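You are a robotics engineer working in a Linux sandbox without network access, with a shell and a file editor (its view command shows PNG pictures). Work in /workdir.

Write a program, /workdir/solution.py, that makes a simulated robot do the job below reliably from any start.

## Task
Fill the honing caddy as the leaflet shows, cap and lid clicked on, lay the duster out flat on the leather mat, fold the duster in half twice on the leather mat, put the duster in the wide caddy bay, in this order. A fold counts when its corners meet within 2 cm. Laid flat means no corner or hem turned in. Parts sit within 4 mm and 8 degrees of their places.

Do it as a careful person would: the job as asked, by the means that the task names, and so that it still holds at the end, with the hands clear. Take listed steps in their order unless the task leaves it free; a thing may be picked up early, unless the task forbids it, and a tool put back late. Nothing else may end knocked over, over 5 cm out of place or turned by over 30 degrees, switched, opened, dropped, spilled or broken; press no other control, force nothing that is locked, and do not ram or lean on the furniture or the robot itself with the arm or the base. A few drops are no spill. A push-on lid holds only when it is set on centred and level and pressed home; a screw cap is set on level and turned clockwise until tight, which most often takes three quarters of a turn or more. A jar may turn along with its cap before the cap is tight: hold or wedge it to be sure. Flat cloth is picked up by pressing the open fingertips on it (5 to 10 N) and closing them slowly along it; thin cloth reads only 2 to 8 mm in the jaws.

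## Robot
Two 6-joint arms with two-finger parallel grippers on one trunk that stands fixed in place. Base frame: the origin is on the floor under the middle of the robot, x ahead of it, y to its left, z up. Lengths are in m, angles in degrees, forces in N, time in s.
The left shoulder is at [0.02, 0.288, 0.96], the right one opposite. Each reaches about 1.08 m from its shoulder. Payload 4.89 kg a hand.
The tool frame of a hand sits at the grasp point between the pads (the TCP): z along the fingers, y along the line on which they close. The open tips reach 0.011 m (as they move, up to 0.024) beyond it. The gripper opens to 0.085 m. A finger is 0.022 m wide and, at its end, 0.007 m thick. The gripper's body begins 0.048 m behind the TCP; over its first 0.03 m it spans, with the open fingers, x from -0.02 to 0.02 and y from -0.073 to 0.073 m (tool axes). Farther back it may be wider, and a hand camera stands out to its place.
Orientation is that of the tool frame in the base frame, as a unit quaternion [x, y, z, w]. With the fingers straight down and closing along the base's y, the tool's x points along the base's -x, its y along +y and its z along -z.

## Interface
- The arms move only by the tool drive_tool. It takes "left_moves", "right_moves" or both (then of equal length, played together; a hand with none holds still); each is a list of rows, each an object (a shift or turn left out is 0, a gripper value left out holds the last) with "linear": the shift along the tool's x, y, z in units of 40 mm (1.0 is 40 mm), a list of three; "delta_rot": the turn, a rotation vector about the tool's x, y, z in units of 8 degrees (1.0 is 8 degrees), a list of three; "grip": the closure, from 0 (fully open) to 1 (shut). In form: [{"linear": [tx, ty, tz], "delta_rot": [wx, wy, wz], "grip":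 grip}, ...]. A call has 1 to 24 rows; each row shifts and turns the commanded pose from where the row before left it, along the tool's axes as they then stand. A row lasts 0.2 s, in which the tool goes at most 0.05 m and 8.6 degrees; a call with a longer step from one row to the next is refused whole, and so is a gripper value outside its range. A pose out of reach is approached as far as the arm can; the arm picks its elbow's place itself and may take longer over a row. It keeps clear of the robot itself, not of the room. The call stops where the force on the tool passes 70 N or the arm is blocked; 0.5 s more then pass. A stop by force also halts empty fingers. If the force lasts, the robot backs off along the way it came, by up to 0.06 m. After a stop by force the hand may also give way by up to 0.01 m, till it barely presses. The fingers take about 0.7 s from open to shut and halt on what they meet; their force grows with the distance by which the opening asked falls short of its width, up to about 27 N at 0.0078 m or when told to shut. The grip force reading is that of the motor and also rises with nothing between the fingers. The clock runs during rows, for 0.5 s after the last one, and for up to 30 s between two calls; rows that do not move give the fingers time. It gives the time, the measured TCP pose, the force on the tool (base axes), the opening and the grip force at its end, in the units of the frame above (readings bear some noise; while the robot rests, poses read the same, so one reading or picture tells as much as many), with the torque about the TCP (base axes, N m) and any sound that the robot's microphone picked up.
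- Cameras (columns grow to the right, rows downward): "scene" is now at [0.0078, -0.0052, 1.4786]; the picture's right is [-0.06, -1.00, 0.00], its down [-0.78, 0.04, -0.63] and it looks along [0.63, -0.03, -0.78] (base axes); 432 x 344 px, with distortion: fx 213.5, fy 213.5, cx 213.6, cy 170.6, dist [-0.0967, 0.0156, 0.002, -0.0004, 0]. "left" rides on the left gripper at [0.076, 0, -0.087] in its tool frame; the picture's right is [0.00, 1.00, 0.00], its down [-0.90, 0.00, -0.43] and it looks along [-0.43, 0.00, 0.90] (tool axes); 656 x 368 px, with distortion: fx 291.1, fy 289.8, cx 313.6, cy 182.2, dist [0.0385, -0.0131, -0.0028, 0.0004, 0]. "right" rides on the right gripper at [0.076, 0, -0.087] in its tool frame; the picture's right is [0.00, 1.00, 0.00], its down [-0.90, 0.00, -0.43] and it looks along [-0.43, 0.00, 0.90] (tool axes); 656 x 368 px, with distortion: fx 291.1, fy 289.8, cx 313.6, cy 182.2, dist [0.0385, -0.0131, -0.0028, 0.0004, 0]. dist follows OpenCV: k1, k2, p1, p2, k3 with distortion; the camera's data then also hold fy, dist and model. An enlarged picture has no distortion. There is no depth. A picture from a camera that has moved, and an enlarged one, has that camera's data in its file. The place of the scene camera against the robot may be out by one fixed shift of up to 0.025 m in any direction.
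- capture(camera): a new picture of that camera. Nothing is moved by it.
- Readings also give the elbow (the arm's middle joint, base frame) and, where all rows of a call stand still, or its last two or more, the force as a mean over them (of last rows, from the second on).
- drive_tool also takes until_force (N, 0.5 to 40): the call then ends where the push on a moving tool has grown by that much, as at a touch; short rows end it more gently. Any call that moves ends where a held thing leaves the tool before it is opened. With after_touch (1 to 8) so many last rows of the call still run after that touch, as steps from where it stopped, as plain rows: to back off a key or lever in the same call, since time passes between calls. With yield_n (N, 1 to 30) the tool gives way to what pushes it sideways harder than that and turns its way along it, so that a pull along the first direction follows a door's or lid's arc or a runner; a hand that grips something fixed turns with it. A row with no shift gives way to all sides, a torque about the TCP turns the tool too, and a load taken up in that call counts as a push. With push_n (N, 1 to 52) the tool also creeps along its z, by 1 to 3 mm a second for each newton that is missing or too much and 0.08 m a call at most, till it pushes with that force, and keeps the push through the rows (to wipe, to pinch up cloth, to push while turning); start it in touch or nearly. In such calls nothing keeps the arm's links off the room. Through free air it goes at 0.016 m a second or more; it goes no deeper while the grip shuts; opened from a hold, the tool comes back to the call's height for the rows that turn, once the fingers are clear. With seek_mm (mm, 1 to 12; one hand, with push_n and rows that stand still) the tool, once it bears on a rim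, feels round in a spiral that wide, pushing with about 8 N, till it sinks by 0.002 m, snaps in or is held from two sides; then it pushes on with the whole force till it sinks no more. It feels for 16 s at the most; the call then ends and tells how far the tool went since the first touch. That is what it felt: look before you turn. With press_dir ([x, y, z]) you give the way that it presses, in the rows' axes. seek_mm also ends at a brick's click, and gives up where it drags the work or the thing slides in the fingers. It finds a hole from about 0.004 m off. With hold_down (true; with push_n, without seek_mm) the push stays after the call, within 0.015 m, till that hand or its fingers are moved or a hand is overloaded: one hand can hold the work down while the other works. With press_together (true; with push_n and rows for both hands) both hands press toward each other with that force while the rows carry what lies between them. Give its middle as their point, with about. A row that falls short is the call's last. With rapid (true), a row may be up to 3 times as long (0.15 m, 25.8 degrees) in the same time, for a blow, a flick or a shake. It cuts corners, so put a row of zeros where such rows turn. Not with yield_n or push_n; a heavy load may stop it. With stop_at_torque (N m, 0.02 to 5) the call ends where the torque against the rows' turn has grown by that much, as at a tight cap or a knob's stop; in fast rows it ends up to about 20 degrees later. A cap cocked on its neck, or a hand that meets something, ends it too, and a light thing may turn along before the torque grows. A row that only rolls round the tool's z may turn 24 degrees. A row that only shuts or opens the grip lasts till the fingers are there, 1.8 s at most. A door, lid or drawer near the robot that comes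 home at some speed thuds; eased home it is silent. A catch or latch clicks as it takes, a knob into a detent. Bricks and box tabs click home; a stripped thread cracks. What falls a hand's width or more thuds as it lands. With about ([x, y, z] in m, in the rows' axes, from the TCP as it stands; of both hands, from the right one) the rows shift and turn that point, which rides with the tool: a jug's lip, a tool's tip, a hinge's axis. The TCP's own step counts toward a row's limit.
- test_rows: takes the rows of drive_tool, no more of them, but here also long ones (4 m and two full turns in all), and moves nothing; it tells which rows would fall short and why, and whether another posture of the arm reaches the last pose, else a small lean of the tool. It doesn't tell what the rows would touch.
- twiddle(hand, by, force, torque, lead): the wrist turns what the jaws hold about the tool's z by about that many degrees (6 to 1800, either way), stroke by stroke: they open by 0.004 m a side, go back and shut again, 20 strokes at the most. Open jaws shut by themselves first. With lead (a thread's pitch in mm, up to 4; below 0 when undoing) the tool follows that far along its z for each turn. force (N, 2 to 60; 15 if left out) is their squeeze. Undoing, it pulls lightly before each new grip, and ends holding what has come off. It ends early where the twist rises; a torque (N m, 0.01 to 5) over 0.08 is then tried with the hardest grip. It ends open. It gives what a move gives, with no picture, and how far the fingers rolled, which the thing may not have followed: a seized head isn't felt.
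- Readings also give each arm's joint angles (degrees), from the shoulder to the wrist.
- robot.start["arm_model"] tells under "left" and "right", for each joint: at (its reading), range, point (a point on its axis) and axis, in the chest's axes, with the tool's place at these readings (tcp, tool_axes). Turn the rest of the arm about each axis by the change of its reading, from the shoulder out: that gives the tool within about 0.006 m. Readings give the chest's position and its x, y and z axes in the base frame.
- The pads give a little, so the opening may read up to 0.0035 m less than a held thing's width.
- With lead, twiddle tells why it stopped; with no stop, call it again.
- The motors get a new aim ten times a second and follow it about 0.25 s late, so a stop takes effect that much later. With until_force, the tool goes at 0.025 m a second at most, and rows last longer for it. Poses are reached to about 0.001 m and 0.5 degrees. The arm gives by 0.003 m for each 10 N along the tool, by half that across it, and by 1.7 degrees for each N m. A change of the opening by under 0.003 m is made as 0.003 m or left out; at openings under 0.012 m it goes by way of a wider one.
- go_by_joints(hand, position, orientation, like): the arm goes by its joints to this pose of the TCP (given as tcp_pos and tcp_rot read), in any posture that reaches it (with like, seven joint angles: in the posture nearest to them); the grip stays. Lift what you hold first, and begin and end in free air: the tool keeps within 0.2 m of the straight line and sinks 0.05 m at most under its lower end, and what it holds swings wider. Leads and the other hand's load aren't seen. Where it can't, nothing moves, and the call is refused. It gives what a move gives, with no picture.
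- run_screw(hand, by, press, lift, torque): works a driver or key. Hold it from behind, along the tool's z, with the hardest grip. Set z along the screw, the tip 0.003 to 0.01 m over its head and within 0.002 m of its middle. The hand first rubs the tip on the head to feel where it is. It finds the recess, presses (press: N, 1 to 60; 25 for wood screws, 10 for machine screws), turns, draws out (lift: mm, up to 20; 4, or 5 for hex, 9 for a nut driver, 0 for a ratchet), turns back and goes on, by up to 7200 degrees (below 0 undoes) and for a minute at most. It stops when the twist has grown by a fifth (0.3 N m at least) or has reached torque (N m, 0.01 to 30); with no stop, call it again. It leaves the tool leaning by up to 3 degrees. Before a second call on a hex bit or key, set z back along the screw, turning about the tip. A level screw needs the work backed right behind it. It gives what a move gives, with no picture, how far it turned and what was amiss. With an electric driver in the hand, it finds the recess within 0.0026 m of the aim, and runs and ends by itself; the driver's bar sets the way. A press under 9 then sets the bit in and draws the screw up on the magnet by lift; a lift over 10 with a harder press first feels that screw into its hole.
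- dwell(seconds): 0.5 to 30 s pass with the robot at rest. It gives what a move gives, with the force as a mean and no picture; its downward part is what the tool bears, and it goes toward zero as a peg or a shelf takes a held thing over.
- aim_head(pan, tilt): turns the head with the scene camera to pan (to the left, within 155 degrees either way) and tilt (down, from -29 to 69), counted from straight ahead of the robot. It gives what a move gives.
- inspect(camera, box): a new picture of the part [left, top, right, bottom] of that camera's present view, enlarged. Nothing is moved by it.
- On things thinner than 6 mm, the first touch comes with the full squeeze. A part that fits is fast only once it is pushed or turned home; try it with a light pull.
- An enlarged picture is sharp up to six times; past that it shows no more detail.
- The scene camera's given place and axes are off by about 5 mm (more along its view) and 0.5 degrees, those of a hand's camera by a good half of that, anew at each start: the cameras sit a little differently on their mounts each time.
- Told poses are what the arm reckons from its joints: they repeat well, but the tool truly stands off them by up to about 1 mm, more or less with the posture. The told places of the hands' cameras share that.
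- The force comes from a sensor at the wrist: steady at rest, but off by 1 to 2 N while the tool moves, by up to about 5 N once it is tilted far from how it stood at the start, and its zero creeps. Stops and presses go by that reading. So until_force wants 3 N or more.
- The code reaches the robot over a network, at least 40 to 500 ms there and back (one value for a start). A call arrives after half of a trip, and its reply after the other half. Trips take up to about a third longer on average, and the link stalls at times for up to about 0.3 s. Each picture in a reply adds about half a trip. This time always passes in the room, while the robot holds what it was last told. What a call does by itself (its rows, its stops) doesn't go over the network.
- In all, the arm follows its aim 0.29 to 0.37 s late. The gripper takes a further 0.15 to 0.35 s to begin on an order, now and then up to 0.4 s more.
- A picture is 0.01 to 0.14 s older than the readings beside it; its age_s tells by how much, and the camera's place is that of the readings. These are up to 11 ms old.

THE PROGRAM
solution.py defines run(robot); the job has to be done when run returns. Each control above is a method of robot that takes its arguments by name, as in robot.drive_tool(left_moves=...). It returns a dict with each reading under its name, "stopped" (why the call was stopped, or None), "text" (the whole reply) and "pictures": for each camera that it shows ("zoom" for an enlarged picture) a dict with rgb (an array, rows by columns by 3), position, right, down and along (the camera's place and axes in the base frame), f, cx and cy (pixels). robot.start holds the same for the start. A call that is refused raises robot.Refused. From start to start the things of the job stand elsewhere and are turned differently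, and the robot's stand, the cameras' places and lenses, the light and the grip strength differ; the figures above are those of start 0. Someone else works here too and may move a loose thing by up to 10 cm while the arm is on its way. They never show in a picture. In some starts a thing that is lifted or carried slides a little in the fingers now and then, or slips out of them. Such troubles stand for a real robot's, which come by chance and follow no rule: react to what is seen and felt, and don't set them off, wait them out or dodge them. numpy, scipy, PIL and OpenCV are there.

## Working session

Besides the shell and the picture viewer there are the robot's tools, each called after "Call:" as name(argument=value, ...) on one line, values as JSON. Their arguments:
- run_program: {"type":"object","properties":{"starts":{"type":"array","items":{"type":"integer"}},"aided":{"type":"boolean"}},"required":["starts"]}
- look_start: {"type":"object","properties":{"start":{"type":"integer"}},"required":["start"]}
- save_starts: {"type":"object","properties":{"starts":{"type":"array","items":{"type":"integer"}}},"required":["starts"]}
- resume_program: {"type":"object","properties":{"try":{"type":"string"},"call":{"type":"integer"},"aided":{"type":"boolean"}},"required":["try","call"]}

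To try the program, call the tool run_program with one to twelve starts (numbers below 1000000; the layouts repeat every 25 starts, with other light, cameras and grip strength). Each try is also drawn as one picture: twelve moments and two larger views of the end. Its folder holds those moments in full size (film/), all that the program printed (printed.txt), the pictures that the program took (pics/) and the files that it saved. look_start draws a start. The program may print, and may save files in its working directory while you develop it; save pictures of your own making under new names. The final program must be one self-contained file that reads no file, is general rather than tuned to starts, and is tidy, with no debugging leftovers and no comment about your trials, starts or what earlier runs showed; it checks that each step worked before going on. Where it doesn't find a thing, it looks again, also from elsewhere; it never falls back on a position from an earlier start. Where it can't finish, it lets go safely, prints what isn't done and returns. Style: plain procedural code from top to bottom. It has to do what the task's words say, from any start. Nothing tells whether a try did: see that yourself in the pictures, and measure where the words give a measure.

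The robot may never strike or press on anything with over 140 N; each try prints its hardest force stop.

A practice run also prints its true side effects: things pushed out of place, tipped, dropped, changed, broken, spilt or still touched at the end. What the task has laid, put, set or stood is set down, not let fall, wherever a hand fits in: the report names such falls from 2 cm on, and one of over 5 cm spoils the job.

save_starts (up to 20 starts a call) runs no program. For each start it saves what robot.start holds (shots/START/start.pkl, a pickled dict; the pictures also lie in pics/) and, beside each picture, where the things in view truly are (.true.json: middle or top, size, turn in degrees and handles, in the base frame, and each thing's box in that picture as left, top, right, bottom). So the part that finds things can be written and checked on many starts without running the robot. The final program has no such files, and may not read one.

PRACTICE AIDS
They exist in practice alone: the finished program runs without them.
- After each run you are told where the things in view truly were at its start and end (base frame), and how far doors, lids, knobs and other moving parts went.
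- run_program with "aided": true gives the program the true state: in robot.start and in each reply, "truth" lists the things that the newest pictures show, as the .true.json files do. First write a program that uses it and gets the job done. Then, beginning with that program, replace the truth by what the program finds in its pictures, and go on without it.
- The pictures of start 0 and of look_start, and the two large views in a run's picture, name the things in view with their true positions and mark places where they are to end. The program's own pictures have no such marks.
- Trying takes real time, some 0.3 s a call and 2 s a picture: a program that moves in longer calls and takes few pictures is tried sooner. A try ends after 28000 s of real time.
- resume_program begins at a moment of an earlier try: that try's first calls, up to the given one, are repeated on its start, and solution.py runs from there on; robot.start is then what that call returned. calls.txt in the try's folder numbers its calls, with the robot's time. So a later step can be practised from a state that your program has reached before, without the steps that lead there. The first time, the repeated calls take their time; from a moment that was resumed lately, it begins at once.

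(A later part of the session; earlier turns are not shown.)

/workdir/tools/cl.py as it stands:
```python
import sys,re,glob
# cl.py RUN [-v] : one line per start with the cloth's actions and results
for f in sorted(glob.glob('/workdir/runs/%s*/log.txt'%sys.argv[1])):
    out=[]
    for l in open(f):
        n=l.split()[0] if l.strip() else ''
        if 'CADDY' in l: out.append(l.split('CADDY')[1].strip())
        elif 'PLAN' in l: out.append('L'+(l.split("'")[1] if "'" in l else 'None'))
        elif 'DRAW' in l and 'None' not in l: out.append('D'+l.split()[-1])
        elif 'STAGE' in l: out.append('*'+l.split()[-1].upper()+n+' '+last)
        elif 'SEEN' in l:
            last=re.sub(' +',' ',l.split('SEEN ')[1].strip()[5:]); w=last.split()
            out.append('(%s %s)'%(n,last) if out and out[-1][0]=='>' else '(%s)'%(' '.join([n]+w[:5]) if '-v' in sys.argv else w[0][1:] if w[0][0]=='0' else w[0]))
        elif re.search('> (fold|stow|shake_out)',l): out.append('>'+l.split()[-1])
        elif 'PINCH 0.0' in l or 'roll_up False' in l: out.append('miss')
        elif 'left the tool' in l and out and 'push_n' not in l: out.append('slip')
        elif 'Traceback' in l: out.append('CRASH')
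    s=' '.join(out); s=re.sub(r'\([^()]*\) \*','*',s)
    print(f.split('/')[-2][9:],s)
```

Call:
run_program(starts=[172,173,175,177,178,179,180,181,182,184,185,187], aided=true)

```text
start 172: the program ran to its end; ended at 891 s after 407 calls; force stops 0; side effects: none; picture: runs/063_start172/film.png
truly, at the start (base frame, m): honing caddy middle [0.846, -0.213, 0.755], turned -44.0 degrees; coarse bench stone middle [0.766, -0.35, 0.761], turned -44.0 degrees; coarse slip stone middle [0.842, -0.447, 0.746], turned 0.0 degrees; medium bench stone middle [0.666, -0.223, 0.761], turned -44.0 degrees; medium slip stone middle [0.693, -0.32, 0.746], turned -135.0 degrees; fine bench stone middle [0.72, -0.392, 0.761], turned 136.0 degrees; fine slip stone middle [0.605, -0.259, 0.746], turned 45.0 degrees; brass wire brush middle [0.974, -0.482, 0.746], turned -132.0 degrees; honing oil bottle middle [1.122, -0.404, 0.79], turned -95.0 degrees; polishing paste pot middle [1.045, -0.341, 0.764], turned -26.0 degrees; nozzle cap middle [0.612, -0.128, 0.754], turned 59.0 degrees; paste pot lid middle [0.569, -0.162, 0.746], turned -42.0 degrees; duster middle [0.439, 0.0, 0.754], its own corners [[0.549, -0.026, 0.754], [0.486, -0.068, 0.741], [0.297, 0.005, 0.747], [0.471, 0.101, 0.741]], 43% lying open; leather mat top [0.686, 0.127, 0.743], turned -45.0 degrees; wide caddy bay top [0.793, -0.162, 0.748], turned -44.0 degrees
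truly, at the end (base frame, m): honing caddy middle [0.846, -0.213, 0.755], turned -44.0 degrees; coarse bench stone middle [0.899, -0.298, 0.769], turned -44.0 degrees; coarse slip stone middle [0.887, -0.23, 0.785], turned -44.0 degrees; medium bench stone middle [0.878, -0.32, 0.769], turned -44.0 degrees; medium slip stone middle [0.914, -0.256, 0.785], turned -44.0 degrees; fine bench stone middle [0.855, -0.342, 0.769], turned 136.0 degrees; fine slip stone middle [0.94, -0.281, 0.785], turned -44.0 degrees; brass wire brush middle [0.967, -0.306, 0.802], turned 46.0 degrees; honing oil bottle middle [0.936, -0.2, 0.798], turned -156.0 degrees; polishing paste pot middle [0.989, -0.251, 0.772], turned 34.0 degrees; nozzle cap middle [0.936, -0.2, 0.842], turned 53.0 degrees; paste pot lid middle [0.989, -0.251, 0.795], turned -1.0 degrees; duster middle [0.781, -0.16, 0.752], its own corners [[0.787, -0.077, 0.751], [0.784, -0.08, 0.758], [0.804, -0.093, 0.755], [0.788, -0.077, 0.749]], 27% lying open; leather mat top [0.686, 0.127, 0.743], turned -45.0 degrees; wide caddy bay top [0.793, -0.162, 0.748], turned -44.0 degrees
Done.
calls 407 real 2084 cpu 36

start 173: the program ran to its end; ended at 1032 s after 472 calls; force stops 0; side effects: none; picture: runs/063_start173/film.png
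truly, at the start (base frame, m): honing caddy middle [0.825, -0.251, 0.755], turned -43.0 degrees; coarse bench stone middle [0.723, -0.366, 0.761], turned -49.0 degrees; coarse slip stone middle [0.766, -0.487, 0.746], turned -135.0 degrees; medium bench stone middle [0.596, -0.226, 0.761], turned -48.0 degrees; medium slip stone middle [0.661, -0.379, 0.746], turned 0.0 degrees; fine bench stone middle [0.808, -0.452, 0.761], turned -48.0 degrees; fine slip stone middle [0.57, -0.275, 0.746], turned 45.0 degrees; brass wire brush middle [0.972, -0.431, 0.746], turned -161.0 degrees; honing oil bottle middle [0.987, -0.519, 0.79], turned -117.0 degrees; polishing paste pot middle [1.118, -0.367, 0.764], turned -46.0 degrees; nozzle cap middle [0.52, -0.038, 0.754], turned 50.0 degrees; paste pot lid middle [0.474, -0.188, 0.746], turned -103.0 degrees; duster middle [0.405, -0.051, 0.756], its own corners [[0.507, -0.086, 0.755], [0.459, -0.119, 0.742], [0.304, 0.009, 0.741], [0.465, 0.022, 0.741]], 38% lying open; leather mat top [0.651, 0.092, 0.743], turned -45.0 degrees; wide caddy bay top [0.772, -0.201, 0.748], turned -43.0 degrees
truly, at the end (base frame, m): honing caddy middle [0.825, -0.251, 0.755], turned -43.0 degrees; coarse bench stone middle [0.88, -0.335, 0.769], turned -43.0 degrees; coarse slip stone middle [0.867, -0.266, 0.785], turned -43.0 degrees; medium bench stone middle [0.858, -0.357, 0.769], turned -43.0 degrees; medium slip stone middle [0.895, -0.292, 0.785], turned -43.0 degrees; fine bench stone middle [0.837, -0.38, 0.769], turned -43.0 degrees; fine slip stone middle [0.922, -0.317, 0.785], turned -43.0 degrees; brass wire brush middle [0.948, -0.343, 0.802], turned 47.0 degrees; honing oil bottle middle [0.914, -0.238, 0.798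], turned -54.0 degrees; nozzle cap middle [0.914, -0.238, 0.842], turned -97.0 degrees; paste pot lid middle [0.968, -0.288, 0.795], turned -113.0 degrees; duster middle [0.619, 0.102, 0.746], its own corners [[0.789, 0.105, 0.744], [0.615, -0.062, 0.744], [0.461, 0.1, 0.746], [0.61, 0.258, 0.744]], 89% lying open; leather mat top [0.651, 0.092, 0.743], turned -45.0 degrees; wide caddy bay top [0.772, -0.201, 0.748], turned -43.0 degrees
Not done: duster laid flat, duster folded once, duster folded twice, duster put in the bay.
calls 472 real 2321 cpu 49

start 175: the program ran to its end; ended at 864 s after 425 calls; force stops 0; side effects: none; picture: runs/063_start175/film.png
truly, at the start (base frame, m): honing caddy middle [0.845, -0.231, 0.755], turned -42.0 degrees; coarse bench stone middle [0.736, -0.325, 0.761], turned -47.0 degrees; coarse slip stone middle [0.797, -0.432, 0.746], turned 0.0 degrees; medium bench stone middle [0.613, -0.2, 0.761], turned -38.0 degrees; medium slip stone middle [0.698, -0.377, 0.746], turned -135.0 degrees; fine bench stone middle [0.939, -0.603, 0.761], turned -160.0 degrees; fine slip stone middle [0.623, -0.312, 0.746], turned -135.0 degrees; brass wire brush middle [0.871, -0.541, 0.746], turned -129.0 degrees; honing oil bottle middle [1.028, -0.412, 0.79], turned 98.0 degrees; polishing paste pot middle [1.102, -0.459, 0.764], turned 71.0 degrees; nozzle cap middle [0.577, -0.114, 0.754], turned -62.0 degrees; paste pot lid middle [0.487, -0.163, 0.746], turned 53.0 degrees; duster middle [0.421, -0.048, 0.754], its own corners [[0.529, -0.088, 0.749], [0.482, -0.117, 0.744], [0.306, -0.001, 0.741], [0.477, 0.046, 0.741]], 41% lying open; leather mat top [0.651, 0.092, 0.743], turned -45.0 degrees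; wide caddy bay top [0.79, -0.182, 0.748], turned -42.0 degrees
truly, at the end (base frame, m): honing caddy middle [0.845, -0.231, 0.755], turned -42.0 degrees; coarse bench stone middle [0.9, -0.314, 0.769], turned -42.0 degrees; coarse slip stone middle [0.888, -0.246, 0.785], turned -42.0 degrees; medium bench stone middle [0.879, -0.337, 0.769], turned -43.0 degrees; medium slip stone middle [0.914, -0.272, 0.785], turned -42.0 degrees; fine bench stone middle [0.86, -0.36, 0.769], turned 138.0 degrees; fine slip stone middle [0.942, -0.296, 0.785], turned -42.0 degrees; brass wire brush middle [0.97, -0.321, 0.802], turned 48.0 degrees; honing oil bottle middle [0.935, -0.217, 0.798], turned 152.0 degrees; polishing paste pot middle [0.99, -0.266, 0.772], turned 119.0 degrees; nozzle cap middle [0.935, -0.217, 0.842], turned -81.0 degrees; paste pot lid middle [0.99, -0.266, 0.795], turned -1.0 degrees; duster middle [0.778, -0.182, 0.751], its own corners [[0.786, -0.106, 0.759], [0.788, -0.105, 0.751], [0.786, -0.101, 0.752], [0.784, -0.102, 0.753]], 26% lying open; leather mat top [0.651, 0.092, 0.743], turned -45.0 degrees; wide caddy bay top [0.79, -0.182, 0.748], turned -42.0 degrees
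Done.
calls 425 real 2232 cpu 37

start 177: the program ran to its end; ended at 776 s after 376 calls; force stops 0; side effects: none; picture: runs/063_start177/film.png
truly, at the start (base frame, m): honing caddy middle [0.893, -0.218, 0.755], turned 134.0 degrees; coarse bench stone middle [0.785, -0.323, 0.761], turned -52.0 degrees; coarse slip stone middle [0.838, -0.469, 0.746], turned 0.0 degrees; medium bench stone middle [0.552, -0.223, 0.761], turned -42.0 degrees; medium slip stone middle [0.759, -0.384, 0.746], turned 0.0 degrees; fine bench stone middle [0.711, -0.392, 0.761], turned -48.0 degrees; fine slip stone middle [0.647, -0.116, 0.746], turned 45.0 degrees; brass wire brush middle [0.976, -0.434, 0.746], turned -125.0 degrees; honing oil bottle middle [1.073, -0.441, 0.79], turned 107.0 degrees; polishing paste pot middle [1.023, -0.535, 0.764], turned -127.0 degrees; nozzle cap middle [0.58, -0.086, 0.754], turned 7.0 degrees; paste pot lid middle [0.683, -0.234, 0.746], turned -64.0 degrees; duster middle [0.473, -0.036, 0.758], its own corners [[0.577, -0.062, 0.754], [0.516, -0.1, 0.75], [0.368, 0.012, 0.741], [0.538, 0.022, 0.741]], 35% lying open; leather mat top [0.686, 0.127, 0.743], turned -45.0 degrees; wide caddy bay top [0.944, -0.271, 0.748], turned 134.0 degrees
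truly, at the end (base frame, m): honing caddy middle [0.893, -0.218, 0.755], turned 134.0 degrees; coarse bench stone middle [0.842, -0.132, 0.769], turned -46.0 degrees; coarse slip stone middle [0.851, -0.2, 0.785], turned 45.0 degrees; medium bench stone middle [0.864, -0.111, 0.769], turned -46.0 degrees; medium slip stone middle [0.826, -0.174, 0.785], turned 44.0 degrees; fine bench stone middle [0.886, -0.089, 0.769], turned -46.0 degrees; fine slip stone middle [0.799, -0.147, 0.785], turned 45.0 degrees; brass wire brush middle [0.774, -0.121, 0.802], turned -45.0 degrees; honing oil bottle middle [0.802, -0.227, 0.798], turned 157.0 degrees; polishing paste pot middle [0.751, -0.176, 0.772], turned -97.0 degrees; nozzle cap middle [0.802, -0.227, 0.842], turned 61.0 degrees; paste pot lid middle [0.751, -0.176, 0.795], turned -83.0 degrees; duster middle [0.634, 0.186, 0.753], its own corners [[0.535, 0.1, 0.763], [0.588, 0.123, 0.769], [0.707, 0.263, 0.777], [0.694, 0.151, 0.757]], 28% lying open; leather mat top [0.686, 0.127, 0.743], turned -45.0 degrees; wide caddy bay top [0.944, -0.271, 0.748], turned 134.0 degrees
Not done: duster laid flat, duster folded once, duster folded twice, duster put in the bay.
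calls 376 real 2429 cpu 44

start 178: the program ran to its end; ended at 730 s after 423 calls; force stops 0; side effects: none; picture: runs/063_start178/film.png
truly, at the start (base frame, m): honing caddy middle [0.903, -0.193, 0.755], turned -47.0 degrees; coarse bench stone middle [0.779, -0.276, 0.761], turned -46.0 degrees; coarse slip stone middle [0.855, -0.391, 0.746], turned 0.0 degrees; medium bench stone middle [0.69, -0.197, 0.761], turned -41.0 degrees; medium slip stone middle [0.752, -0.324, 0.746], turned -135.0 degrees; fine bench stone middle [0.873, -0.358, 0.761], turned -46.0 degrees; fine slip stone middle [0.663, -0.233, 0.746], turned 0.0 degrees; brass wire brush middle [0.96, -0.434, 0.746], turned -139.0 degrees; honing oil bottle middle [1.024, -0.452, 0.79], turned 156.0 degrees; polishing paste pot middle [1.1, -0.368, 0.764], turned -112.0 degrees; nozzle cap middle [0.669, -0.046, 0.754], turned -24.0 degrees; paste pot lid middle [0.584, -0.115, 0.746], turned -23.0 degrees; duster middle [0.492, 0.023, 0.754], its own corners [[0.6, -0.018, 0.749], [0.553, -0.046, 0.744], [0.377, 0.07, 0.741], [0.547, 0.117, 0.741]], 41% lying open; leather mat top [0.721, 0.162, 0.743], turned -45.0 degrees; wide caddy bay top [0.853, -0.139, 0.748], turned -47.0 degrees
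truly, at the end (base frame, m): honing caddy middle [0.882, -0.212, 0.755], turned -59.0 degrees; coarse bench stone middle [0.912, -0.307, 0.769], turned -58.0 degrees; coarse slip stone middle [0.918, -0.238, 0.785], turned -58.0 degrees; medium bench stone middle [0.887, -0.323, 0.769], turned -59.0 degrees; medium slip stone middle [0.938, -0.27, 0.785], turned -58.0 degrees; fine bench stone middle [0.858, -0.339, 0.769], turned -59.0 degrees; fine slip stone middle [0.957, -0.301, 0.785], turned 32.0 degrees; brass wire brush middle [0.976, -0.333, 0.802], turned 32.0 degrees; honing oil bottle middle [0.973, -0.223, 0.798], turned -167.0 degrees; polishing paste pot middle [1.012, -0.286, 0.772], turned -84.0 degrees; nozzle cap middle [0.973, -0.223, 0.842], turned -41.0 degrees; paste pot lid middle [1.012, -0.286, 0.795], turned -3.0 degrees; duster middle [0.827, -0.146, 0.751], its own corners [[0.853, -0.072, 0.751], [0.849, -0.072, 0.749], [0.848, -0.069, 0.749], [0.853, -0.068, 0.75]], 27% lying open; leather mat top [0.721, 0.162, 0.743], turned -45.0 degrees; wide caddy bay top [0.844, -0.149, 0.748], turned -59.0 degrees
Done.
calls 423 real 1924 cpu 38

start 179: the program ran to its end; ended at 863 s after 413 calls; force stops 0; side effects: none; picture: runs/063_start179/film.png
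truly, at the start (base frame, m): honing caddy middle [0.825, -0.261, 0.755], turned -42.0 degrees; coarse bench stone middle [0.746, -0.381, 0.761], turned -38.0 degrees; coarse slip stone middle [0.807, -0.495, 0.746], turned -135.0 degrees; medium bench stone middle [0.622, -0.268, 0.761], turned -38.0 degrees; medium slip stone middle [0.707, -0.426, 0.746], turned 0.0 degrees; fine bench stone middle [1.006, -0.478, 0.761], turned -74.0 degrees; fine slip stone middle [0.564, -0.292, 0.746], turned -135.0 degrees; brass wire brush middle [0.905, -0.529, 0.746], turned -145.0 degrees; honing oil bottle middle [1.024, -0.37, 0.79], turned -45.0 degrees; polishing paste pot middle [1.096, -0.403, 0.764], turned -76.0 degrees; nozzle cap middle [0.583, -0.111, 0.754], turned -167.0 degrees; paste pot lid middle [0.495, -0.175, 0.746], turned -115.0 degrees; duster middle [0.407, -0.077, 0.755], its own corners [[0.514, -0.102, 0.752], [0.467, -0.132, 0.746], [0.295, -0.036, 0.741], [0.454, 0.014, 0.741]], 39% lying open; leather mat top [0.651, 0.092, 0.743], turned -45.0 degrees; wide caddy bay top [0.771, -0.211, 0.748], turned -42.0 degrees
truly, at the end (base frame, m): honing caddy middle [0.825, -0.261, 0.755], turned -42.0 degrees; coarse bench stone middle [0.88, -0.344, 0.769], turned -42.0 degrees; coarse slip stone middle [0.867, -0.277, 0.785], turned -42.0 degrees; medium bench stone middle [0.859, -0.367, 0.769], turned -42.0 degrees; medium slip stone middle [0.894, -0.301, 0.785], turned -42.0 degrees; fine bench stone middle [0.838, -0.389, 0.769], turned -42.0 degrees; fine slip stone middle [0.922, -0.327, 0.785], turned -42.0 degrees; brass wire brush middle [0.948, -0.352, 0.802], turned 48.0 degrees; honing oil bottle middle [0.915, -0.246,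 0.798], turned -2.0 degrees; polishing paste pot middle [0.968, -0.297, 0.772], turned -42.0 degrees; nozzle cap middle [0.915, -0.246, 0.842], turned 179.0 degrees; paste pot lid middle [0.968, -0.297, 0.795], turned -30.0 degrees; duster middle [0.757, -0.212, 0.751], its own corners [[0.763, -0.134, 0.751], [0.762, -0.134, 0.752], [0.769, -0.134, 0.75], [0.766, -0.131, 0.75]], 26% lying open; leather mat top [0.651, 0.092, 0.743], turned -45.0 degrees; wide caddy bay top [0.771, -0.211, 0.748], turned -42.0 degrees
Done.
calls 413 real 2155 cpu 40

start 180: the program ran to its end; ended at 826 s after 377 calls; force stops 0; side effects: none; picture: runs/063_start180/film.png
truly, at the start (base frame, m): honing caddy middle [0.891, -0.177, 0.755], turned -45.0 degrees; coarse bench stone middle [0.6, -0.198, 0.761], turned -45.0 degrees; coarse slip stone middle [0.853, -0.433, 0.746], turned -135.0 degrees; medium bench stone middle [0.735, -0.227, 0.761], turned -35.0 degrees; medium slip stone middle [0.747, -0.297, 0.746], turned -135.0 degrees; fine bench stone middle [0.855, -0.341, 0.761], turned 148.0 degrees; fine slip stone middle [0.667, -0.216, 0.746], turned 0.0 degrees; brass wire brush middle [0.987, -0.439, 0.746], turned -137.0 degrees; honing oil bottle middle [1.122, -0.276, 0.79], turned 79.0 degrees; polishing paste pot middle [1.053, -0.34, 0.764], turned 85.0 degrees; nozzle cap middle [0.64, -0.042, 0.754], turned 143.0 degrees; paste pot lid middle [0.579, -0.082, 0.746], turned 148.0 degrees; duster middle [0.474, 0.017, 0.757], its own corners [[0.582, -0.002, 0.752], [0.532, -0.042, 0.741], [0.353, 0.046, 0.741], [0.514, 0.104, 0.741]], 35% lying open; leather mat top [0.721, 0.162, 0.743], turned -45.0 degrees; wide caddy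 bay top [0.839, -0.125, 0.748], turned -45.0 degrees
truly, at the end (base frame, m): honing caddy middle [0.87, -0.195, 0.755], turned -56.0 degrees; coarse bench stone middle [0.904, -0.288, 0.769], turned -56.0 degrees; coarse slip stone middle [0.907, -0.219, 0.785], turned -56.0 degrees; medium bench stone middle [0.878, -0.305, 0.769], turned -56.0 degrees; medium slip stone middle [0.928, -0.25, 0.785], turned -56.0 degrees; fine bench stone middle [0.851, -0.323, 0.769], turned 124.0 degrees; fine slip stone middle [0.948, -0.281, 0.785], turned -56.0 degrees; brass wire brush middle [0.968, -0.312, 0.802], turned 34.0 degrees; honing oil bottle middle [0.961, -0.201, 0.798], turned -160.0 degrees; polishing paste pot middle [1.002, -0.263, 0.772], turned 86.0 degrees; nozzle cap middle [0.961, -0.201, 0.842], turned 124.0 degrees; paste pot lid middle [1.002, -0.263, 0.795], turned -134.0 degrees; duster middle [0.815, -0.144, 0.751], its own corners [[0.816, -0.073, 0.75], [0.827, -0.06, 0.749], [0.831, -0.058, 0.749], [0.816, -0.072, 0.749]], 28% lying open; leather mat top [0.721, 0.162, 0.743], turned -45.0 degrees; wide caddy bay top [0.829, -0.133, 0.748], turned -56.0 degrees
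Done.
calls 377 real 2047 cpu 37

start 181: the program ran to its end; ended at 771 s after 410 calls; force stops 0; side effects: none; picture: runs/063_start181/film.png
truly, at the start (base frame, m): honing caddy middle [0.94, -0.265, 0.755], turned -42.0 degrees; coarse bench stone middle [0.849, -0.389, 0.761], turned -62.0 degrees; coarse slip stone middle [0.885, -0.526, 0.746], turned 0.0 degrees; medium bench stone middle [0.744, -0.276, 0.761], turned -53.0 degrees; medium slip stone middle [0.777, -0.383, 0.746], turned 0.0 degrees; fine bench stone middle [0.935, -0.498, 0.761], turned -47.0 degrees; fine slip stone middle [0.701, -0.308, 0.746], turned 0.0 degrees; brass wire brush middle [0.988, -0.559, 0.746], turned -131.0 degrees; honing oil bottle middle [1.109, -0.476, 0.79], turned -30.0 degrees; polishing paste pot middle [1.034, -0.594, 0.764], turned 10.0 degrees; nozzle cap middle [0.637, -0.275, 0.754], turned 168.0 degrees; paste pot lid middle [0.649, -0.204, 0.746], turned -51.0 degrees; duster middle [0.521, -0.1, 0.753], its own corners [[0.63, -0.142, 0.75], [0.582, -0.17, 0.741], [0.42, -0.059, 0.741], [0.558, 0.022, 0.741]], 46% lying open; leather mat top [0.757, 0.057, 0.743], turned -45.0 degrees; wide caddy bay top [0.885, -0.216, 0.748], turned -42.0 degrees
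truly, at the end (base frame, m): honing caddy middle [0.909, -0.288, 0.755], turned -59.0 degrees; coarse bench stone middle [0.939, -0.383, 0.769], turned -59.0 degrees; coarse slip stone middle [0.945, -0.315, 0.785], turned -58.0 degrees; medium bench stone middle [0.913, -0.399, 0.769], turned -59.0 degrees; medium slip stone middle [0.964, -0.346, 0.785], turned -59.0 degrees; fine bench stone middle [0.885, -0.415, 0.769], turned -59.0 degrees; fine slip stone middle [0.983, -0.378, 0.785], turned 32.0 degrees; brass wire brush middle [1.004, -0.41, 0.802], turned 31.0 degrees; honing oil bottle middle [1.0, -0.298, 0.798], turned 5.0 degrees; polishing paste pot middle [1.038, -0.361, 0.772], turned 73.0 degrees; nozzle cap middle [1.0, -0.298, 0.842], turned 170.0 degrees; paste pot lid middle [1.038, -0.361, 0.795], turned -32.0 degrees; duster middle [0.856, -0.22, 0.751], its own corners [[0.882, -0.146, 0.751], [0.878, -0.145, 0.749], [0.876, -0.143, 0.749], [0.875, -0.139, 0.751]], 27% lying open; leather mat top [0.757, 0.057, 0.743], turned -45.0 degrees; wide caddy bay top [0.871, -0.225, 0.748], turned -59.0 degrees
Done.
calls 410 real 1977 cpu 42

start 182: the program ran to its end; ended at 883 s after 454 calls; force stops 0; side effects: none; picture: runs/063_start182/film.png
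truly, at the start (base frame, m): honing caddy middle [0.82, -0.247, 0.755], turned -45.0 degrees; coarse bench stone middle [0.715, -0.364, 0.761], turned 139.0 degrees; coarse slip stone middle [0.827, -0.453, 0.746], turned 0.0 degrees; medium bench stone middle [0.625, -0.253, 0.761], turned -45.0 degrees; medium slip stone middle [0.675, -0.413, 0.746], turned 0.0 degrees; fine bench stone middle [1.03, -0.469, 0.761], turned -110.0 degrees; fine slip stone middle [0.581, -0.275, 0.746], turned -135.0 degrees; brass wire brush middle [0.964, -0.428, 0.746], turned -114.0 degrees; honing oil bottle middle [0.928, -0.566, 0.79], turned 1.0 degrees; polishing paste pot middle [1.078, -0.357, 0.764], turned 72.0 degrees; nozzle cap middle [0.489, -0.133, 0.754], turned 66.0 degrees; paste pot lid middle [0.564, -0.153, 0.746], turned -6.0 degrees; duster middle [0.391, -0.041, 0.755], its own corners [[0.502, -0.068, 0.749], [0.451, -0.095, 0.743], [0.271, -0.013, 0.741], [0.428, 0.066, 0.741]], 42% lying open; leather mat top [0.651, 0.092, 0.743], turned -45.0 degrees; wide caddy bay top [0.768, -0.196, 0.748], turned -45.0 degrees
truly, at the end (base frame, m): honing caddy middle [0.82, -0.247, 0.755], turned -45.0 degrees; coarse bench stone middle [0.872, -0.333, 0.769], turned 135.0 degrees; coarse slip stone middle [0.861, -0.265, 0.785], turned -45.0 degrees; medium bench stone middle [0.849, -0.355, 0.769], turned -45.0 degrees; medium slip stone middle [0.888, -0.292, 0.785], turned -45.0 degrees; fine bench stone middle [0.828, -0.378, 0.769], turned -45.0 degrees; fine slip stone middle [0.913, -0.318, 0.785], turned -44.0 degrees; brass wire brush middle [0.941, -0.344, 0.802], turned 45.0 degrees; honing oil bottle middle [0.912, -0.237, 0.798], turned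 93.0 degrees; polishing paste pot middle [0.963, -0.288, 0.772], turned -24.0 degrees; nozzle cap middle [0.912, -0.237, 0.842], turned 108.0 degrees; paste pot lid middle [0.963, -0.288, 0.795], turned 19.0 degrees; duster middle [0.754, -0.196, 0.751], its own corners [[0.761, -0.116, 0.754], [0.759, -0.119, 0.749], [0.757, -0.115, 0.751], [0.759, -0.114, 0.752]], 26% lying open; leather mat top [0.651, 0.092, 0.743], turned -45.0 degrees; wide caddy bay top [0.768, -0.196, 0.748], turned -45.0 degrees
Done.
calls 454 real 2300 cpu 46

start 184: the program ran to its end; ended at 688 s after 385 calls; force stops 0; side effects: none; picture: runs/063_start184/film.png
truly, at the start (base frame, m): honing caddy middle [0.888, -0.176, 0.755], turned -44.0 degrees; coarse bench stone middle [0.791, -0.298, 0.761], turned -46.0 degrees; coarse slip stone middle [0.889, -0.381, 0.746], turned 0.0 degrees; medium bench stone middle [0.698, -0.178, 0.761], turned -51.0 degrees; medium slip stone middle [0.765, -0.32, 0.746], turned 0.0 degrees; fine bench stone middle [0.833, -0.446, 0.761], turned -52.0 degrees; fine slip stone middle [0.624, -0.195, 0.746], turned 0.0 degrees; brass wire brush middle [1.023, -0.418, 0.746], turned -139.0 degrees; honing oil bottle middle [1.13, -0.387, 0.79], turned 33.0 degrees; polishing paste pot middle [1.067, -0.471, 0.764], turned -176.0 degrees; nozzle cap middle [0.634, -0.04, 0.754], turned -16.0 degrees; paste pot lid middle [0.606, -0.097, 0.746], turned -143.0 degrees; duster middle [0.466, 0.028, 0.755], its own corners [[0.573, 0.006, 0.75], [0.531, -0.033, 0.743], [0.359, 0.069, 0.741], [0.514, 0.134, 0.741]], 43% lying open; leather mat top [0.721, 0.162, 0.743], turned -45.0 degrees; wide caddy bay top [0.836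, -0.125, 0.748], turned -44.0 degrees
truly, at the end (base frame, m): honing caddy middle [0.867, -0.195, 0.755], turned -56.0 degrees; coarse bench stone middle [0.901, -0.289, 0.769], turned -56.0 degrees; coarse slip stone middle [0.904, -0.221, 0.785], turned -56.0 degrees; medium bench stone middle [0.875, -0.306, 0.769], turned -56.0 degrees; medium slip stone middle [0.925, -0.251, 0.785], turned -55.0 degrees; fine bench stone middle [0.849, -0.323, 0.769], turned -56.0 degrees; fine slip stone middle [0.946, -0.281, 0.785], turned -55.0 degrees; brass wire brush middle [0.967, -0.312, 0.802], turned 34.0 degrees; honing oil bottle middle [0.957, -0.202, 0.798], turned -1.0 degrees; polishing paste pot middle [0.998, -0.263, 0.772], turned -150.0 degrees; nozzle cap middle [0.957, -0.202, 0.842], turned -27.0 degrees; paste pot lid middle [0.998, -0.263, 0.795], turned -114.0 degrees; duster middle [0.813, -0.132, 0.751], its own corners [[0.834, -0.056, 0.75], [0.839, -0.057, 0.753], [0.841, -0.058, 0.749], [0.84, -0.057, 0.75]], 27% lying open; leather mat top [0.721, 0.162, 0.743], turned -45.0 degrees; wide caddy bay top [0.825, -0.134, 0.748], turned -56.0 degrees
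Done.
calls 385 real 1729 cpu 36

start 185: the program ran to its end; ended at 907 s after 468 calls; force stops 0; side effects: none; picture: runs/063_start185/film.png
truly, at the start (base frame, m): honing caddy middle [0.912, -0.152, 0.755], turned -48.0 degrees; coarse bench stone middle [0.754, -0.349, 0.761], turned 136.0 degrees; coarse slip stone middle [0.862, -0.406, 0.746], turned 0.0 degrees; medium bench stone middle [0.694, -0.152, 0.761], turned -38.0 degrees; medium slip stone middle [0.746, -0.277, 0.746], turned -135.0 degrees; fine bench stone middle [0.85, -0.306, 0.761], turned -54.0 degrees; fine slip stone middle [0.648, -0.177, 0.746], turned -135.0 degrees; brass wire brush middle [0.972, -0.424, 0.746], turned -128.0 degrees; honing oil bottle middle [1.111, -0.344, 0.79], turned -124.0 degrees; polishing paste pot middle [0.997, -0.515, 0.764], turned -168.0 degrees; nozzle cap middle [0.691, -0.227, 0.754], turned 119.0 degrees; paste pot lid middle [0.605, -0.086, 0.746], turned 0.0 degrees; duster middle [0.47, 0.04, 0.755], its own corners [[0.567, -0.025, 0.754], [0.504, -0.042, 0.75], [0.339, 0.075, 0.741], [0.518, 0.16, 0.744]], 47% lying open; leather mat top [0.721, 0.162, 0.743], turned -45.0 degrees; wide caddy bay top [0.863, -0.097, 0.748], turned -48.0 degrees
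truly, at the end (base frame, m): honing caddy middle [0.88, -0.177, 0.755], turned -64.0 degrees; coarse bench stone middle [0.9, -0.275, 0.769], turned 116.0 degrees; coarse slip stone middle [0.914, -0.208, 0.785], turned -64.0 degrees; medium bench stone middle [0.873, -0.288, 0.769], turned -64.0 degrees; medium slip stone middle [0.929, -0.241, 0.785], turned 26.0 degrees; fine bench stone middle [0.844, -0.302, 0.769], turned -64.0 degrees; fine slip stone middle [0.945, -0.275, 0.785], turned 26.0 degrees; brass wire brush middle [0.962, -0.307, 0.802], turned 26.0 degrees; honing oil bottle middle [0.97, -0.197, 0.798], turned -109.0 degrees; polishing paste pot middle [1.001, -0.264, 0.772], turned -143.0 degrees; nozzle cap middle [0.97, -0.197, 0.842], turned 120.0 degrees; paste pot lid middle [1.001, -0.264, 0.795], turned 48.0 degrees; duster middle [0.765, 0.208, 0.748], its own corners [[0.842, 0.22, 0.747], [0.834, 0.189, 0.748], [0.843, 0.209, 0.744], [0.841, 0.213, 0.747]], 27% lying open; leather mat top [0.721, 0.162, 0.743], turned -45.0 degrees; wide caddy bay top [0.848, -0.111, 0.748], turned -64.0 degrees
Not done: duster laid flat, duster folded once, duster folded twice, duster put in the bay.
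calls 468 real 2448 cpu 47

start 187: the program ran to its end; ended at 715 s after 408 calls; force stops 0; side effects: none; picture: runs/063_start187/film.png
truly, at the start (base frame, m): honing caddy middle [0.808, -0.246, 0.755], turned -43.0 degrees; coarse bench stone middle [0.536, -0.167, 0.761], turned 134.0 degrees; coarse slip stone middle [0.743, -0.39, 0.746], turned -135.0 degrees; medium bench stone middle [0.614, -0.256, 0.761], turned -42.0 degrees; medium slip stone middle [0.705, -0.419, 0.746], turned 0.0 degrees; fine bench stone middle [0.984, -0.519, 0.761], turned -104.0 degrees; fine slip stone middle [0.589, -0.313, 0.746], turned 0.0 degrees; brass wire brush middle [0.877, -0.517, 0.746], turned -149.0 degrees; honing oil bottle middle [0.932, -0.598, 0.79], turned -168.0 degrees; polishing paste pot middle [1.092, -0.369, 0.764], turned 76.0 degrees; nozzle cap middle [0.552, -0.098, 0.754], turned -91.0 degrees; paste pot lid middle [0.498, -0.203, 0.746], turned -36.0 degrees; duster middle [0.397, -0.06, 0.755], its own corners [[0.501, -0.1, 0.747], [0.452, -0.127, 0.745], [0.266, -0.019, 0.741], [0.458, 0.005, 0.741]], 38% lying open; leather mat top [0.651, 0.092, 0.743], turned -45.0 degrees; wide caddy bay top [0.754, -0.196, 0.748], turned -43.0 degrees
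truly, at the end (base frame, m): honing caddy middle [0.808, -0.246, 0.755], turned -43.0 degrees; coarse bench stone middle [0.864, -0.329, 0.769], turned 138.0 degrees; coarse slip stone middle [0.851, -0.262, 0.785], turned -43.0 degrees; medium bench stone middle [0.842, -0.352, 0.769], turned -42.0 degrees; medium slip stone middle [0.878, -0.288, 0.785], turned -43.0 degrees; fine bench stone middle [0.822, -0.374, 0.769], turned -42.0 degrees; fine slip stone middle [0.905, -0.312, 0.785], turned -43.0 degrees; brass wire brush middle [0.933, -0.337, 0.802], turned 47.0 degrees; honing oil bottle middle [0.898, -0.232, 0.798], turned -100.0 degrees; polishing paste pot middle [0.953, -0.282, 0.772], turned -5.0 degrees; nozzle cap middle [0.898, -0.232, 0.842], turned -79.0 degrees; paste pot lid middle [0.953, -0.282, 0.795], turned -3.0 degrees; duster middle [0.742, -0.199, 0.751], its own corners [[0.744, -0.123, 0.751], [0.743, -0.122, 0.752], [0.755, -0.121, 0.749], [0.75, -0.118, 0.75]], 26% lying open; leather mat top [0.651, 0.092, 0.743], turned -45.0 degrees; wide caddy bay top [0.754, -0.196, 0.748], turned -43.0 degrees
Done.
calls 408 real 1923 cpu 37
```

```bash
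cd /workdir && python3 tools/cl.py 063 2>&1 | sed -E 's/ XY \[[^]]*\]//g' | cut -c1-520; python3 tools/f2.py 063
```

```text
172 True real 650 (.40) L-1 (.72) D+u108 (.82) D+u74 (.85) D+u60 (.87) L+1 (.86) D-u106 (1.01) D+u77 *FLAT#336 1.03 247/2 249/3 249/3 246/4 3D 350 >fold_once *ONCE#355 0.51 120/1 251/5 123/3 246/4 3D 250 >fold_again *TWICE#381 0.26 124/2 125/4 122/4 120/1 3D 10 >stow *BAY#406 0.26 118/2 123/10 122/9 130/7 3D 24
173 True real 904 (.34) L-1 (.54) L+1 (.87) D+v97 (1.00) (1.01) D-u70 (1.02) D-v49 (1.02) D+v43 (1.00) D-v58 (1.02) (1.02) D+v48 (1.02) D+u9 (1.02) D-v50 (1.03) L-1 (.92)
175 True real 715 (.38) L+1 (.75) L+1 (.94) D-u39 (1.01) (1.01) D+u36 (1.02) DS297:6 (.99) D-v52 (1.01) D+v48 *FLAT#354 1.03 243/2 248/3 248/5 248/4 3D 348 >fold_once *ONCE#373 0.52 121/3 249/6 125/3 246/2 3D 247 >fold_again slip *TWICE#399 0.25 122/1 126/7 124/11 116/4 3D 14 >stow slip *BAY#424 0.26 120/5 124/3 123/4 126/3 3D 8
177 True real 599 (.30) L-1 (.33) L+1 (.37) L-1 (.28) >shake_out (#317 0.25 279/16 63/8 247/39 67/8 3D 220) LNone >shake_out (#332 0.22 150/27 69/6 173/17 104/15 3D 159) LNone >shake_out (#349 0.33 216/27 98/9 127/23 155/19 3D 167) L-1 (.25)
178 True real 580 (.38) L+1 (.51) L+1 (.89) D-u65 (.97) D+u54 (1.01) D-u45 (1.02) (1.02) D-v60 (1.02) D+v54 *FLAT#353 1.03 245/5 248/3 247/6 248/6 3D 346 >fold_once *ONCE#371 0.52 123/5 250/5 122/4 248/3 3D 247 >fold_again *TWICE#397 0.26 123/2 124/7 124/7 121/4 3D 7 >stow *BAY#422 0.26 118/11 123/6 125/7 133/7 3D 6
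179 True real 631 (.36) L+1 (.65) L-1 (.75) D+u66 (.92) D+u11 (.96) L+1 (.95) D-u59 *FLAT#340 1.02 243/4 243/3 247/6 249/4 3D 345 >fold_once *ONCE#361 0.51 119/3 249/6 123/3 244/5 3D 248 >fold_again slip *TWICE#387 0.26 123/6 119/9 128/5 122/3 3D 15 >stow slip *BAY#412 0.25 122/3 121/3 120/4 123/2 3D 7
180 True real 784 (.32) L-1 (.67) L+1 (.94) D-u51 *FLAT#303 1.01 238/5 244/5 248/5 248/7 3D 344 >fold_once *ONCE#325 0.51 122/3 249/5 123/3 246/3 3D 246 >fold_again slip *TWICE#351 0.26 121/4 122/9 129/8 124/11 3D 7 >stow *BAY#376 0.28 133/20 130/9 117/4 134/10 3D 21
181 True real 764 (.43) L+1 (.64) L+1 (.84) D-u72 (.99) D+u78 *FLAT#337 1.00 242/4 243/7 242/5 245/5 3D 347 >fold_once *ONCE#358 0.50 121/2 249/5 122/2 240/6 3D 248 >fold_again *TWICE#384 0.26 122/3 124/11 124/5 119/2 3D 17 >stow *BAY#409 0.26 119/5 123/8 126/9 129/8 3D 9
182 True real 792 (.38) L+1 (.50) L+1 (.88) D-u71 (.99) (.98) D+u69 (1.00) D-v48 (1.00) D+v65 *FLAT#380 1.02 246/5 249/4 247/4 243/5 3D 345 >fold_once *ONCE#402 0.51 121/5 252/7 124/3 245/15 3D 244 >fold_again *TWICE#428 0.26 123/3 121/8 127/10 123/4 3D 9 >stow slip *BAY#453 0.26 114/3 122/4 127/6 129/6 3D 6
184 True real 649 (.39) L+1 (.76) L-1 (.91) D+u52 *FLAT#314 1.01 242/3 248/4 245/7 244/3 3D 347 >fold_once *ONCE#333 0.50 122/3 248/4 119/6 246/4 3D 249 >fold_again *TWICE#359 0.26 120/4 132/12 125/13 123/4 3D 22 >stow *BAY#384 0.26 124/5 124/2 123/4 124/4 3D 7
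185 True real 665 (.44) L+1 (.58) L-1 (.60) L+1 (.74) L-1 (.73) L+1 (.88) D+v39 (.96) D-u55 (1.01) DS301:8 *FLAT#423 1.01 244/6 244/3 243/5 249/4 3D 343 >fold_once *ONCE#441 0.50 121/7 248/8 119/6 246/7 3D 242 >fold_again slip (.26)
187 True real 570 (.33) L+1 (.67) L-1 (.89) D+u54 (1.00) (1.00) D-u59 (.99) D+u57 (.98) D-u33 (1.02) DS302:7 *FLAT#338 1.02 246/5 244/4 247/3 248/4 3D 347 >fold_once *ONCE#356 0.50 123/3 247/6 120/5 243/8 3D 246 >fold_again slip *TWICE#382 0.25 123/4 124/3 121/4 118/1 3D 13 >stow *BAY#407 0.25 123/3 123/3 121/3 123/4 3D 12
063_start172 #336
   F1 [2,-3,-2]      [3,-4,-1]     
   fold_a roll   [54,124,6]       [2,-3,-2]      [3,-250,-2]    [0,-244,-1]    max 250
   fold_a roll   [54,124,6]       [2,-3,-2]      [3,-250,-2]    [0,-244,-1]    max 250
   fold_a seen   [54,122,5]       [3,-2,-1]      [-2,-6,7]      [-2,-4,7]      max 10
   stow   roll   [55,123,4]       [2,-3,0]       [-1,0,7]       [-1,1,7]       max 8
   stow   roll   [55,123,4]       [2,-3,0]       [-3,-1,6]      [-1,1,7]       max 8
   stow   held   [55,126,4]       [2,-6,0]       [-3,-1,6]      [-2,2,7]       max 11
   stow   near   [72,4,5]         [1,0,-1]       [14,-19,3]     [-3,-2,7]      max 24
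   stow   down   [217,-71,10]     [0,0,-1]       [24,-1,5]      [0,-5,8]       max 24
   stow   seen   [216,-71,11]     [0,1,-2]       [23,1,4]       [0,-5,7]       max 23
063_start175 #354
   F1 [0,-3,-1]      [2,1,-7]      
   fold_a roll   [54,124,10]      [0,-2,-1]      [3,-247,-6]    [0,-246,1]     max 247
   fold_a roll   [54,124,10]      [0,-2,-1]      [3,-247,-6]    [1,-246,0]     max 247
   fold_a seen   [57,121,8]       [0,-1,-1]      [-4,-4,8]      [-7,7,-1]      max 14
   stow   roll   [57,122,6]       [0,-1,-1]      [-5,14,5]      [-5,19,-2]     max 20
   stow   roll   [56,127,6]       [1,-6,-1]      [-5,14,5]      [-5,18,-2]     max 24
   stow   held   [57,131,6]       [0,-8,-1]      [-5,11,6]      [-5,15,-2]     max 23
   stow   near   [73,21,6]        [3,-3,-1]      [-1,-3,6]      [-4,1,1]       max 8
   stow   down   [232,-39,12]     [4,-2,-1]      [3,-4,7]       [-1,-3,1]      max 8
   stow   seen   [231,-40,12]     [5,-1,-1]      [4,-3,7]       [0,-2,1]       max 8
063_start178 #353
   F1 [1,-5,-1]      [0,-5,-1]     
   fold_a roll   [53,125,7]       [1,-6,0]       [1,-249,-3]    [2,-239,-2]    max 249
   fold_a roll   [52,125,7]       [2,-6,0]       [2,-249,-2]    [5,-239,-2]    max 249
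   fold_a seen   [52,123,6]       [2,-4,0]       [3,-7,1]       [2,-5,0]       max 7
   stow   roll   [52,124,4]       [3,-4,0]       [-2,9,0]       [2,4,1]        max 13
   stow   roll   [53,125,3]       [2,-5,0]       [-2,12,0]      [3,5,1]        max 17
   stow   held   [53,128,3]       [1,-8,0]       [-3,12,0]      [2,6,1]        max 20
   stow   near   [70,31,3]        [4,-3,0]       [4,1,2]        [4,3,1]        max 6
   stow   down   [252,-73,8]      [4,-2,0]       [6,2,2]        [4,4,1]        max 6
   stow   seen   [252,-73,8]      [3,-1,0]       [6,2,2]        [3,4,1]        max 6
063_start179 #340
   F1 [-1,2,-3]      [2,3,0]       
   fold_a roll   [57,122,8]       [-1,2,-3]      [-3,-244,1]    [-5,-246,0]    max 248
   fold_a roll   [56,123,8]       [0,1,-3]       [-1,-245,0]    [-3,-247,1]    max 248
   fold_a seen   [56,123,6]       [0,1,-1]       [5,-12,-2]     [-6,-2,1]      max 15
   stow   roll   [56,123,5]       [0,1,-1]       [1,-1,1]       [-6,1,1]       max 7
   stow   roll   [55,126,5]       [1,-2,-1]      [0,0,1]        [-5,2,1]       max 7
   stow   held   [54,133,5]       [2,-6,-1]      [-1,3,1]       [-5,4,1]       max 12
   stow   near   [84,-5,5]        [4,-2,-1]      [-1,-2,1]      [-3,-3,1]      max 7
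   stow   down   [238,-73,10]     [4,1,0]        [0,-3,2]       [0,-3,1]       max 6
   stow   seen   [238,-72,10]     [4,0,0]        [-1,-5,2]      [0,-4,1]       max 7
063_start180 #303
   F1 [3,1,0]        [6,-4,0]      
   fold_a roll   [53,125,6]       [3,-2,0]       [4,-249,0]     [8,-236,-2]    max 249
   fold_a roll   [53,125,6]       [3,-2,0]       [4,-249,0]     [10,-236,-2]   max 249
   fold_a seen   [53,120,5]       [3,2,-1]       [6,-3,3]       [1,0,4]        max 7
   stow   roll   [53,120,5]       [3,2,-1]       [0,16,2]       [3,7,2]        max 16
   stow   roll   [53,120,5]       [3,2,-1]       [-1,18,0]      [3,6,1]        max 18
   stow   held   [53,120,5]       [3,2,-1]       [0,20,0]       [3,7,1]        max 20
   stow   near   [54,6,5]         [0,3,-1]       [3,15,2]       [1,10,1]       max 15
   stow   down   [235,-99,10]     [-1,1,-1]      [0,21,-1]      [-2,17,-1]     max 21
   stow   seen   [233,-99,10]     [-1,1,-1]      [0,21,-1]      [-1,17,-1]     max 21
063_start181 #337
   F1 [-2,2,0]       [0,4,-2]      
   fold_a roll   [56,119,7]       [-2,2,0]       [-1,-243,-3]   [-1,-245,0]    max 247
   fold_a roll   [56,119,7]       [-2,2,0]       [-1,-243,-3]   [-1,-245,0]    max 247
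   fold_a seen   [56,120,5]       [-1,1,0]       [3,-8,2]       [-6,6,0]       max 16
   stow   roll   [56,120,5]       [-1,1,-1]      [-1,6,0]       [-3,11,-1]     max 11
   stow   roll   [55,128,4]       [0,-4,0]       [-1,10,1]      [-2,12,0]      max 16
   stow   held   [54,131,4]       [2,-5,0]       [-1,9,1]       [-2,12,0]      max 17
   stow   near   [68,40,4]        [3,-1,0]       [3,2,2]        [-3,4,1]       max 7
   stow   down   [226,-56,9]      [3,0,0]        [7,2,2]        [-2,2,2]       max 9
   stow   seen   [226,-56,9]      [3,0,0]        [7,2,2]        [-3,2,2]       max 10
063_start182 #380
   F1 [0,-3,-7]      [1,0,-2]      
   fold_a roll   [54,120,17]      [0,-2,-6]      [-1,-244,-14]  [-3,-240,-12]  max 244
   fold_a roll   [53,120,18]      [1,-2,-7]      [0,-244,-15]   [-1,-240,-13]  max 244
   fold_a seen   [55,122,7]       [-1,-2,-3]     [5,-7,1]       [-3,-2,1]      max 9
   stow   roll   [55,122,5]       [-1,-2,-2]     [-3,14,2]      [-3,7,0]       max 16
   stow   roll   [55,124,4]       [-1,-4,-1]     [-3,15,6]      [-2,8,0]       max 20
   stow   held   [55,129,4]       [-1,-8,-1]     [-3,14,2]      [-3,7,0]       max 22
   stow   near   [71,8,4]         [2,-5,-1]      [3,2,2]        [-1,2,1]       max 7
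   stow   down   [221,-69,10]     [5,-2,-2]      [4,2,3]        [1,2,1]        max 6
   stow   seen   [221,-69,10]     [5,-2,-2]      [4,2,3]        [1,2,1]        max 6
063_start184 #314
   F1 [1,4,-2]       [2,4,-2]      
   fold_a roll   [54,121,5]       [1,4,-2]       [2,-242,-2]    [14,-237,-2]   max 246
   fold_a roll   [54,121,5]       [1,4,-2]       [2,-242,-2]    [16,-237,-1]   max 246
   fold_a seen   [54,123,4]       [1,2,-1]       [6,-9,1]       [-10,7,1]      max 22
   stow   roll   [54,125,4]       [1,0,-1]       [0,8,2]        [-9,11,1]      max 15
   stow   roll   [54,125,4]       [1,0,-1]       [0,11,2]       [-8,13,0]      max 15
   stow   held   [54,128,4]       [2,-3,-1]      [-1,10,2]      [-8,12,0]      max 18
   stow   near   [80,20,3]        [2,-1,0]       [1,2,3]        [-5,2,1]       max 7
   stow   down   [237,-69,9]      [2,0,-1]       [0,0,3]        [-5,-4,0]      max 8
   stow   seen   [237,-69,9]      [2,0,-1]       [0,-1,3]       [-5,-4,0]      max 8
063_start185 #423
   F1 [0,1,-5]       [-5,6,-3]     
   fold_a roll   [51,123,7]       [1,0,-4]       [-2,-234,11]   [3,-239,13]    max 239
   fold_a roll   [51,123,7]       [1,0,-4]       [-2,-234,11]   [3,-239,13]    max 239
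   fold_a seen   [48,123,6]       [4,-2,-3]      [12,-22,1]     [-4,5,0]       max 31
063_start187 #338
   F1 [2,1,-1]       [2,1,0]       
   fold_a roll   [54,125,4]       [2,1,-1]       [2,-245,-1]    [1,-245,0]     max 246
   fold_a roll   [54,125,4]       [2,1,-1]       [2,-245,-1]    [2,-245,0]     max 246
   fold_a seen   [54,125,4]       [2,1,-1]       [-2,-11,1]     [-9,1,1]       max 13
   stow   roll   [54,125,4]       [2,1,-1]       [-6,1,1]       [-8,3,1]       max 10
   stow   roll   [54,126,4]       [2,0,-1]       [-6,1,1]       [-8,3,1]       max 10
   stow   held   [53,135,4]       [4,-9,-1]      [-8,1,1]       [-10,2,1]      max 17
   stow   near   [82,-7,4]        [5,-3,-1]      [-6,-3,0]      [-8,-4,0]      max 13
   stow   down   [219,-74,8]      [5,1,0]        [-3,-8,3]      [-2,-8,2]      max 12
   stow   seen   [218,-74,9]      [6,1,-1]       [-2,-8,2]      [-1,-8,1]      max 12
```

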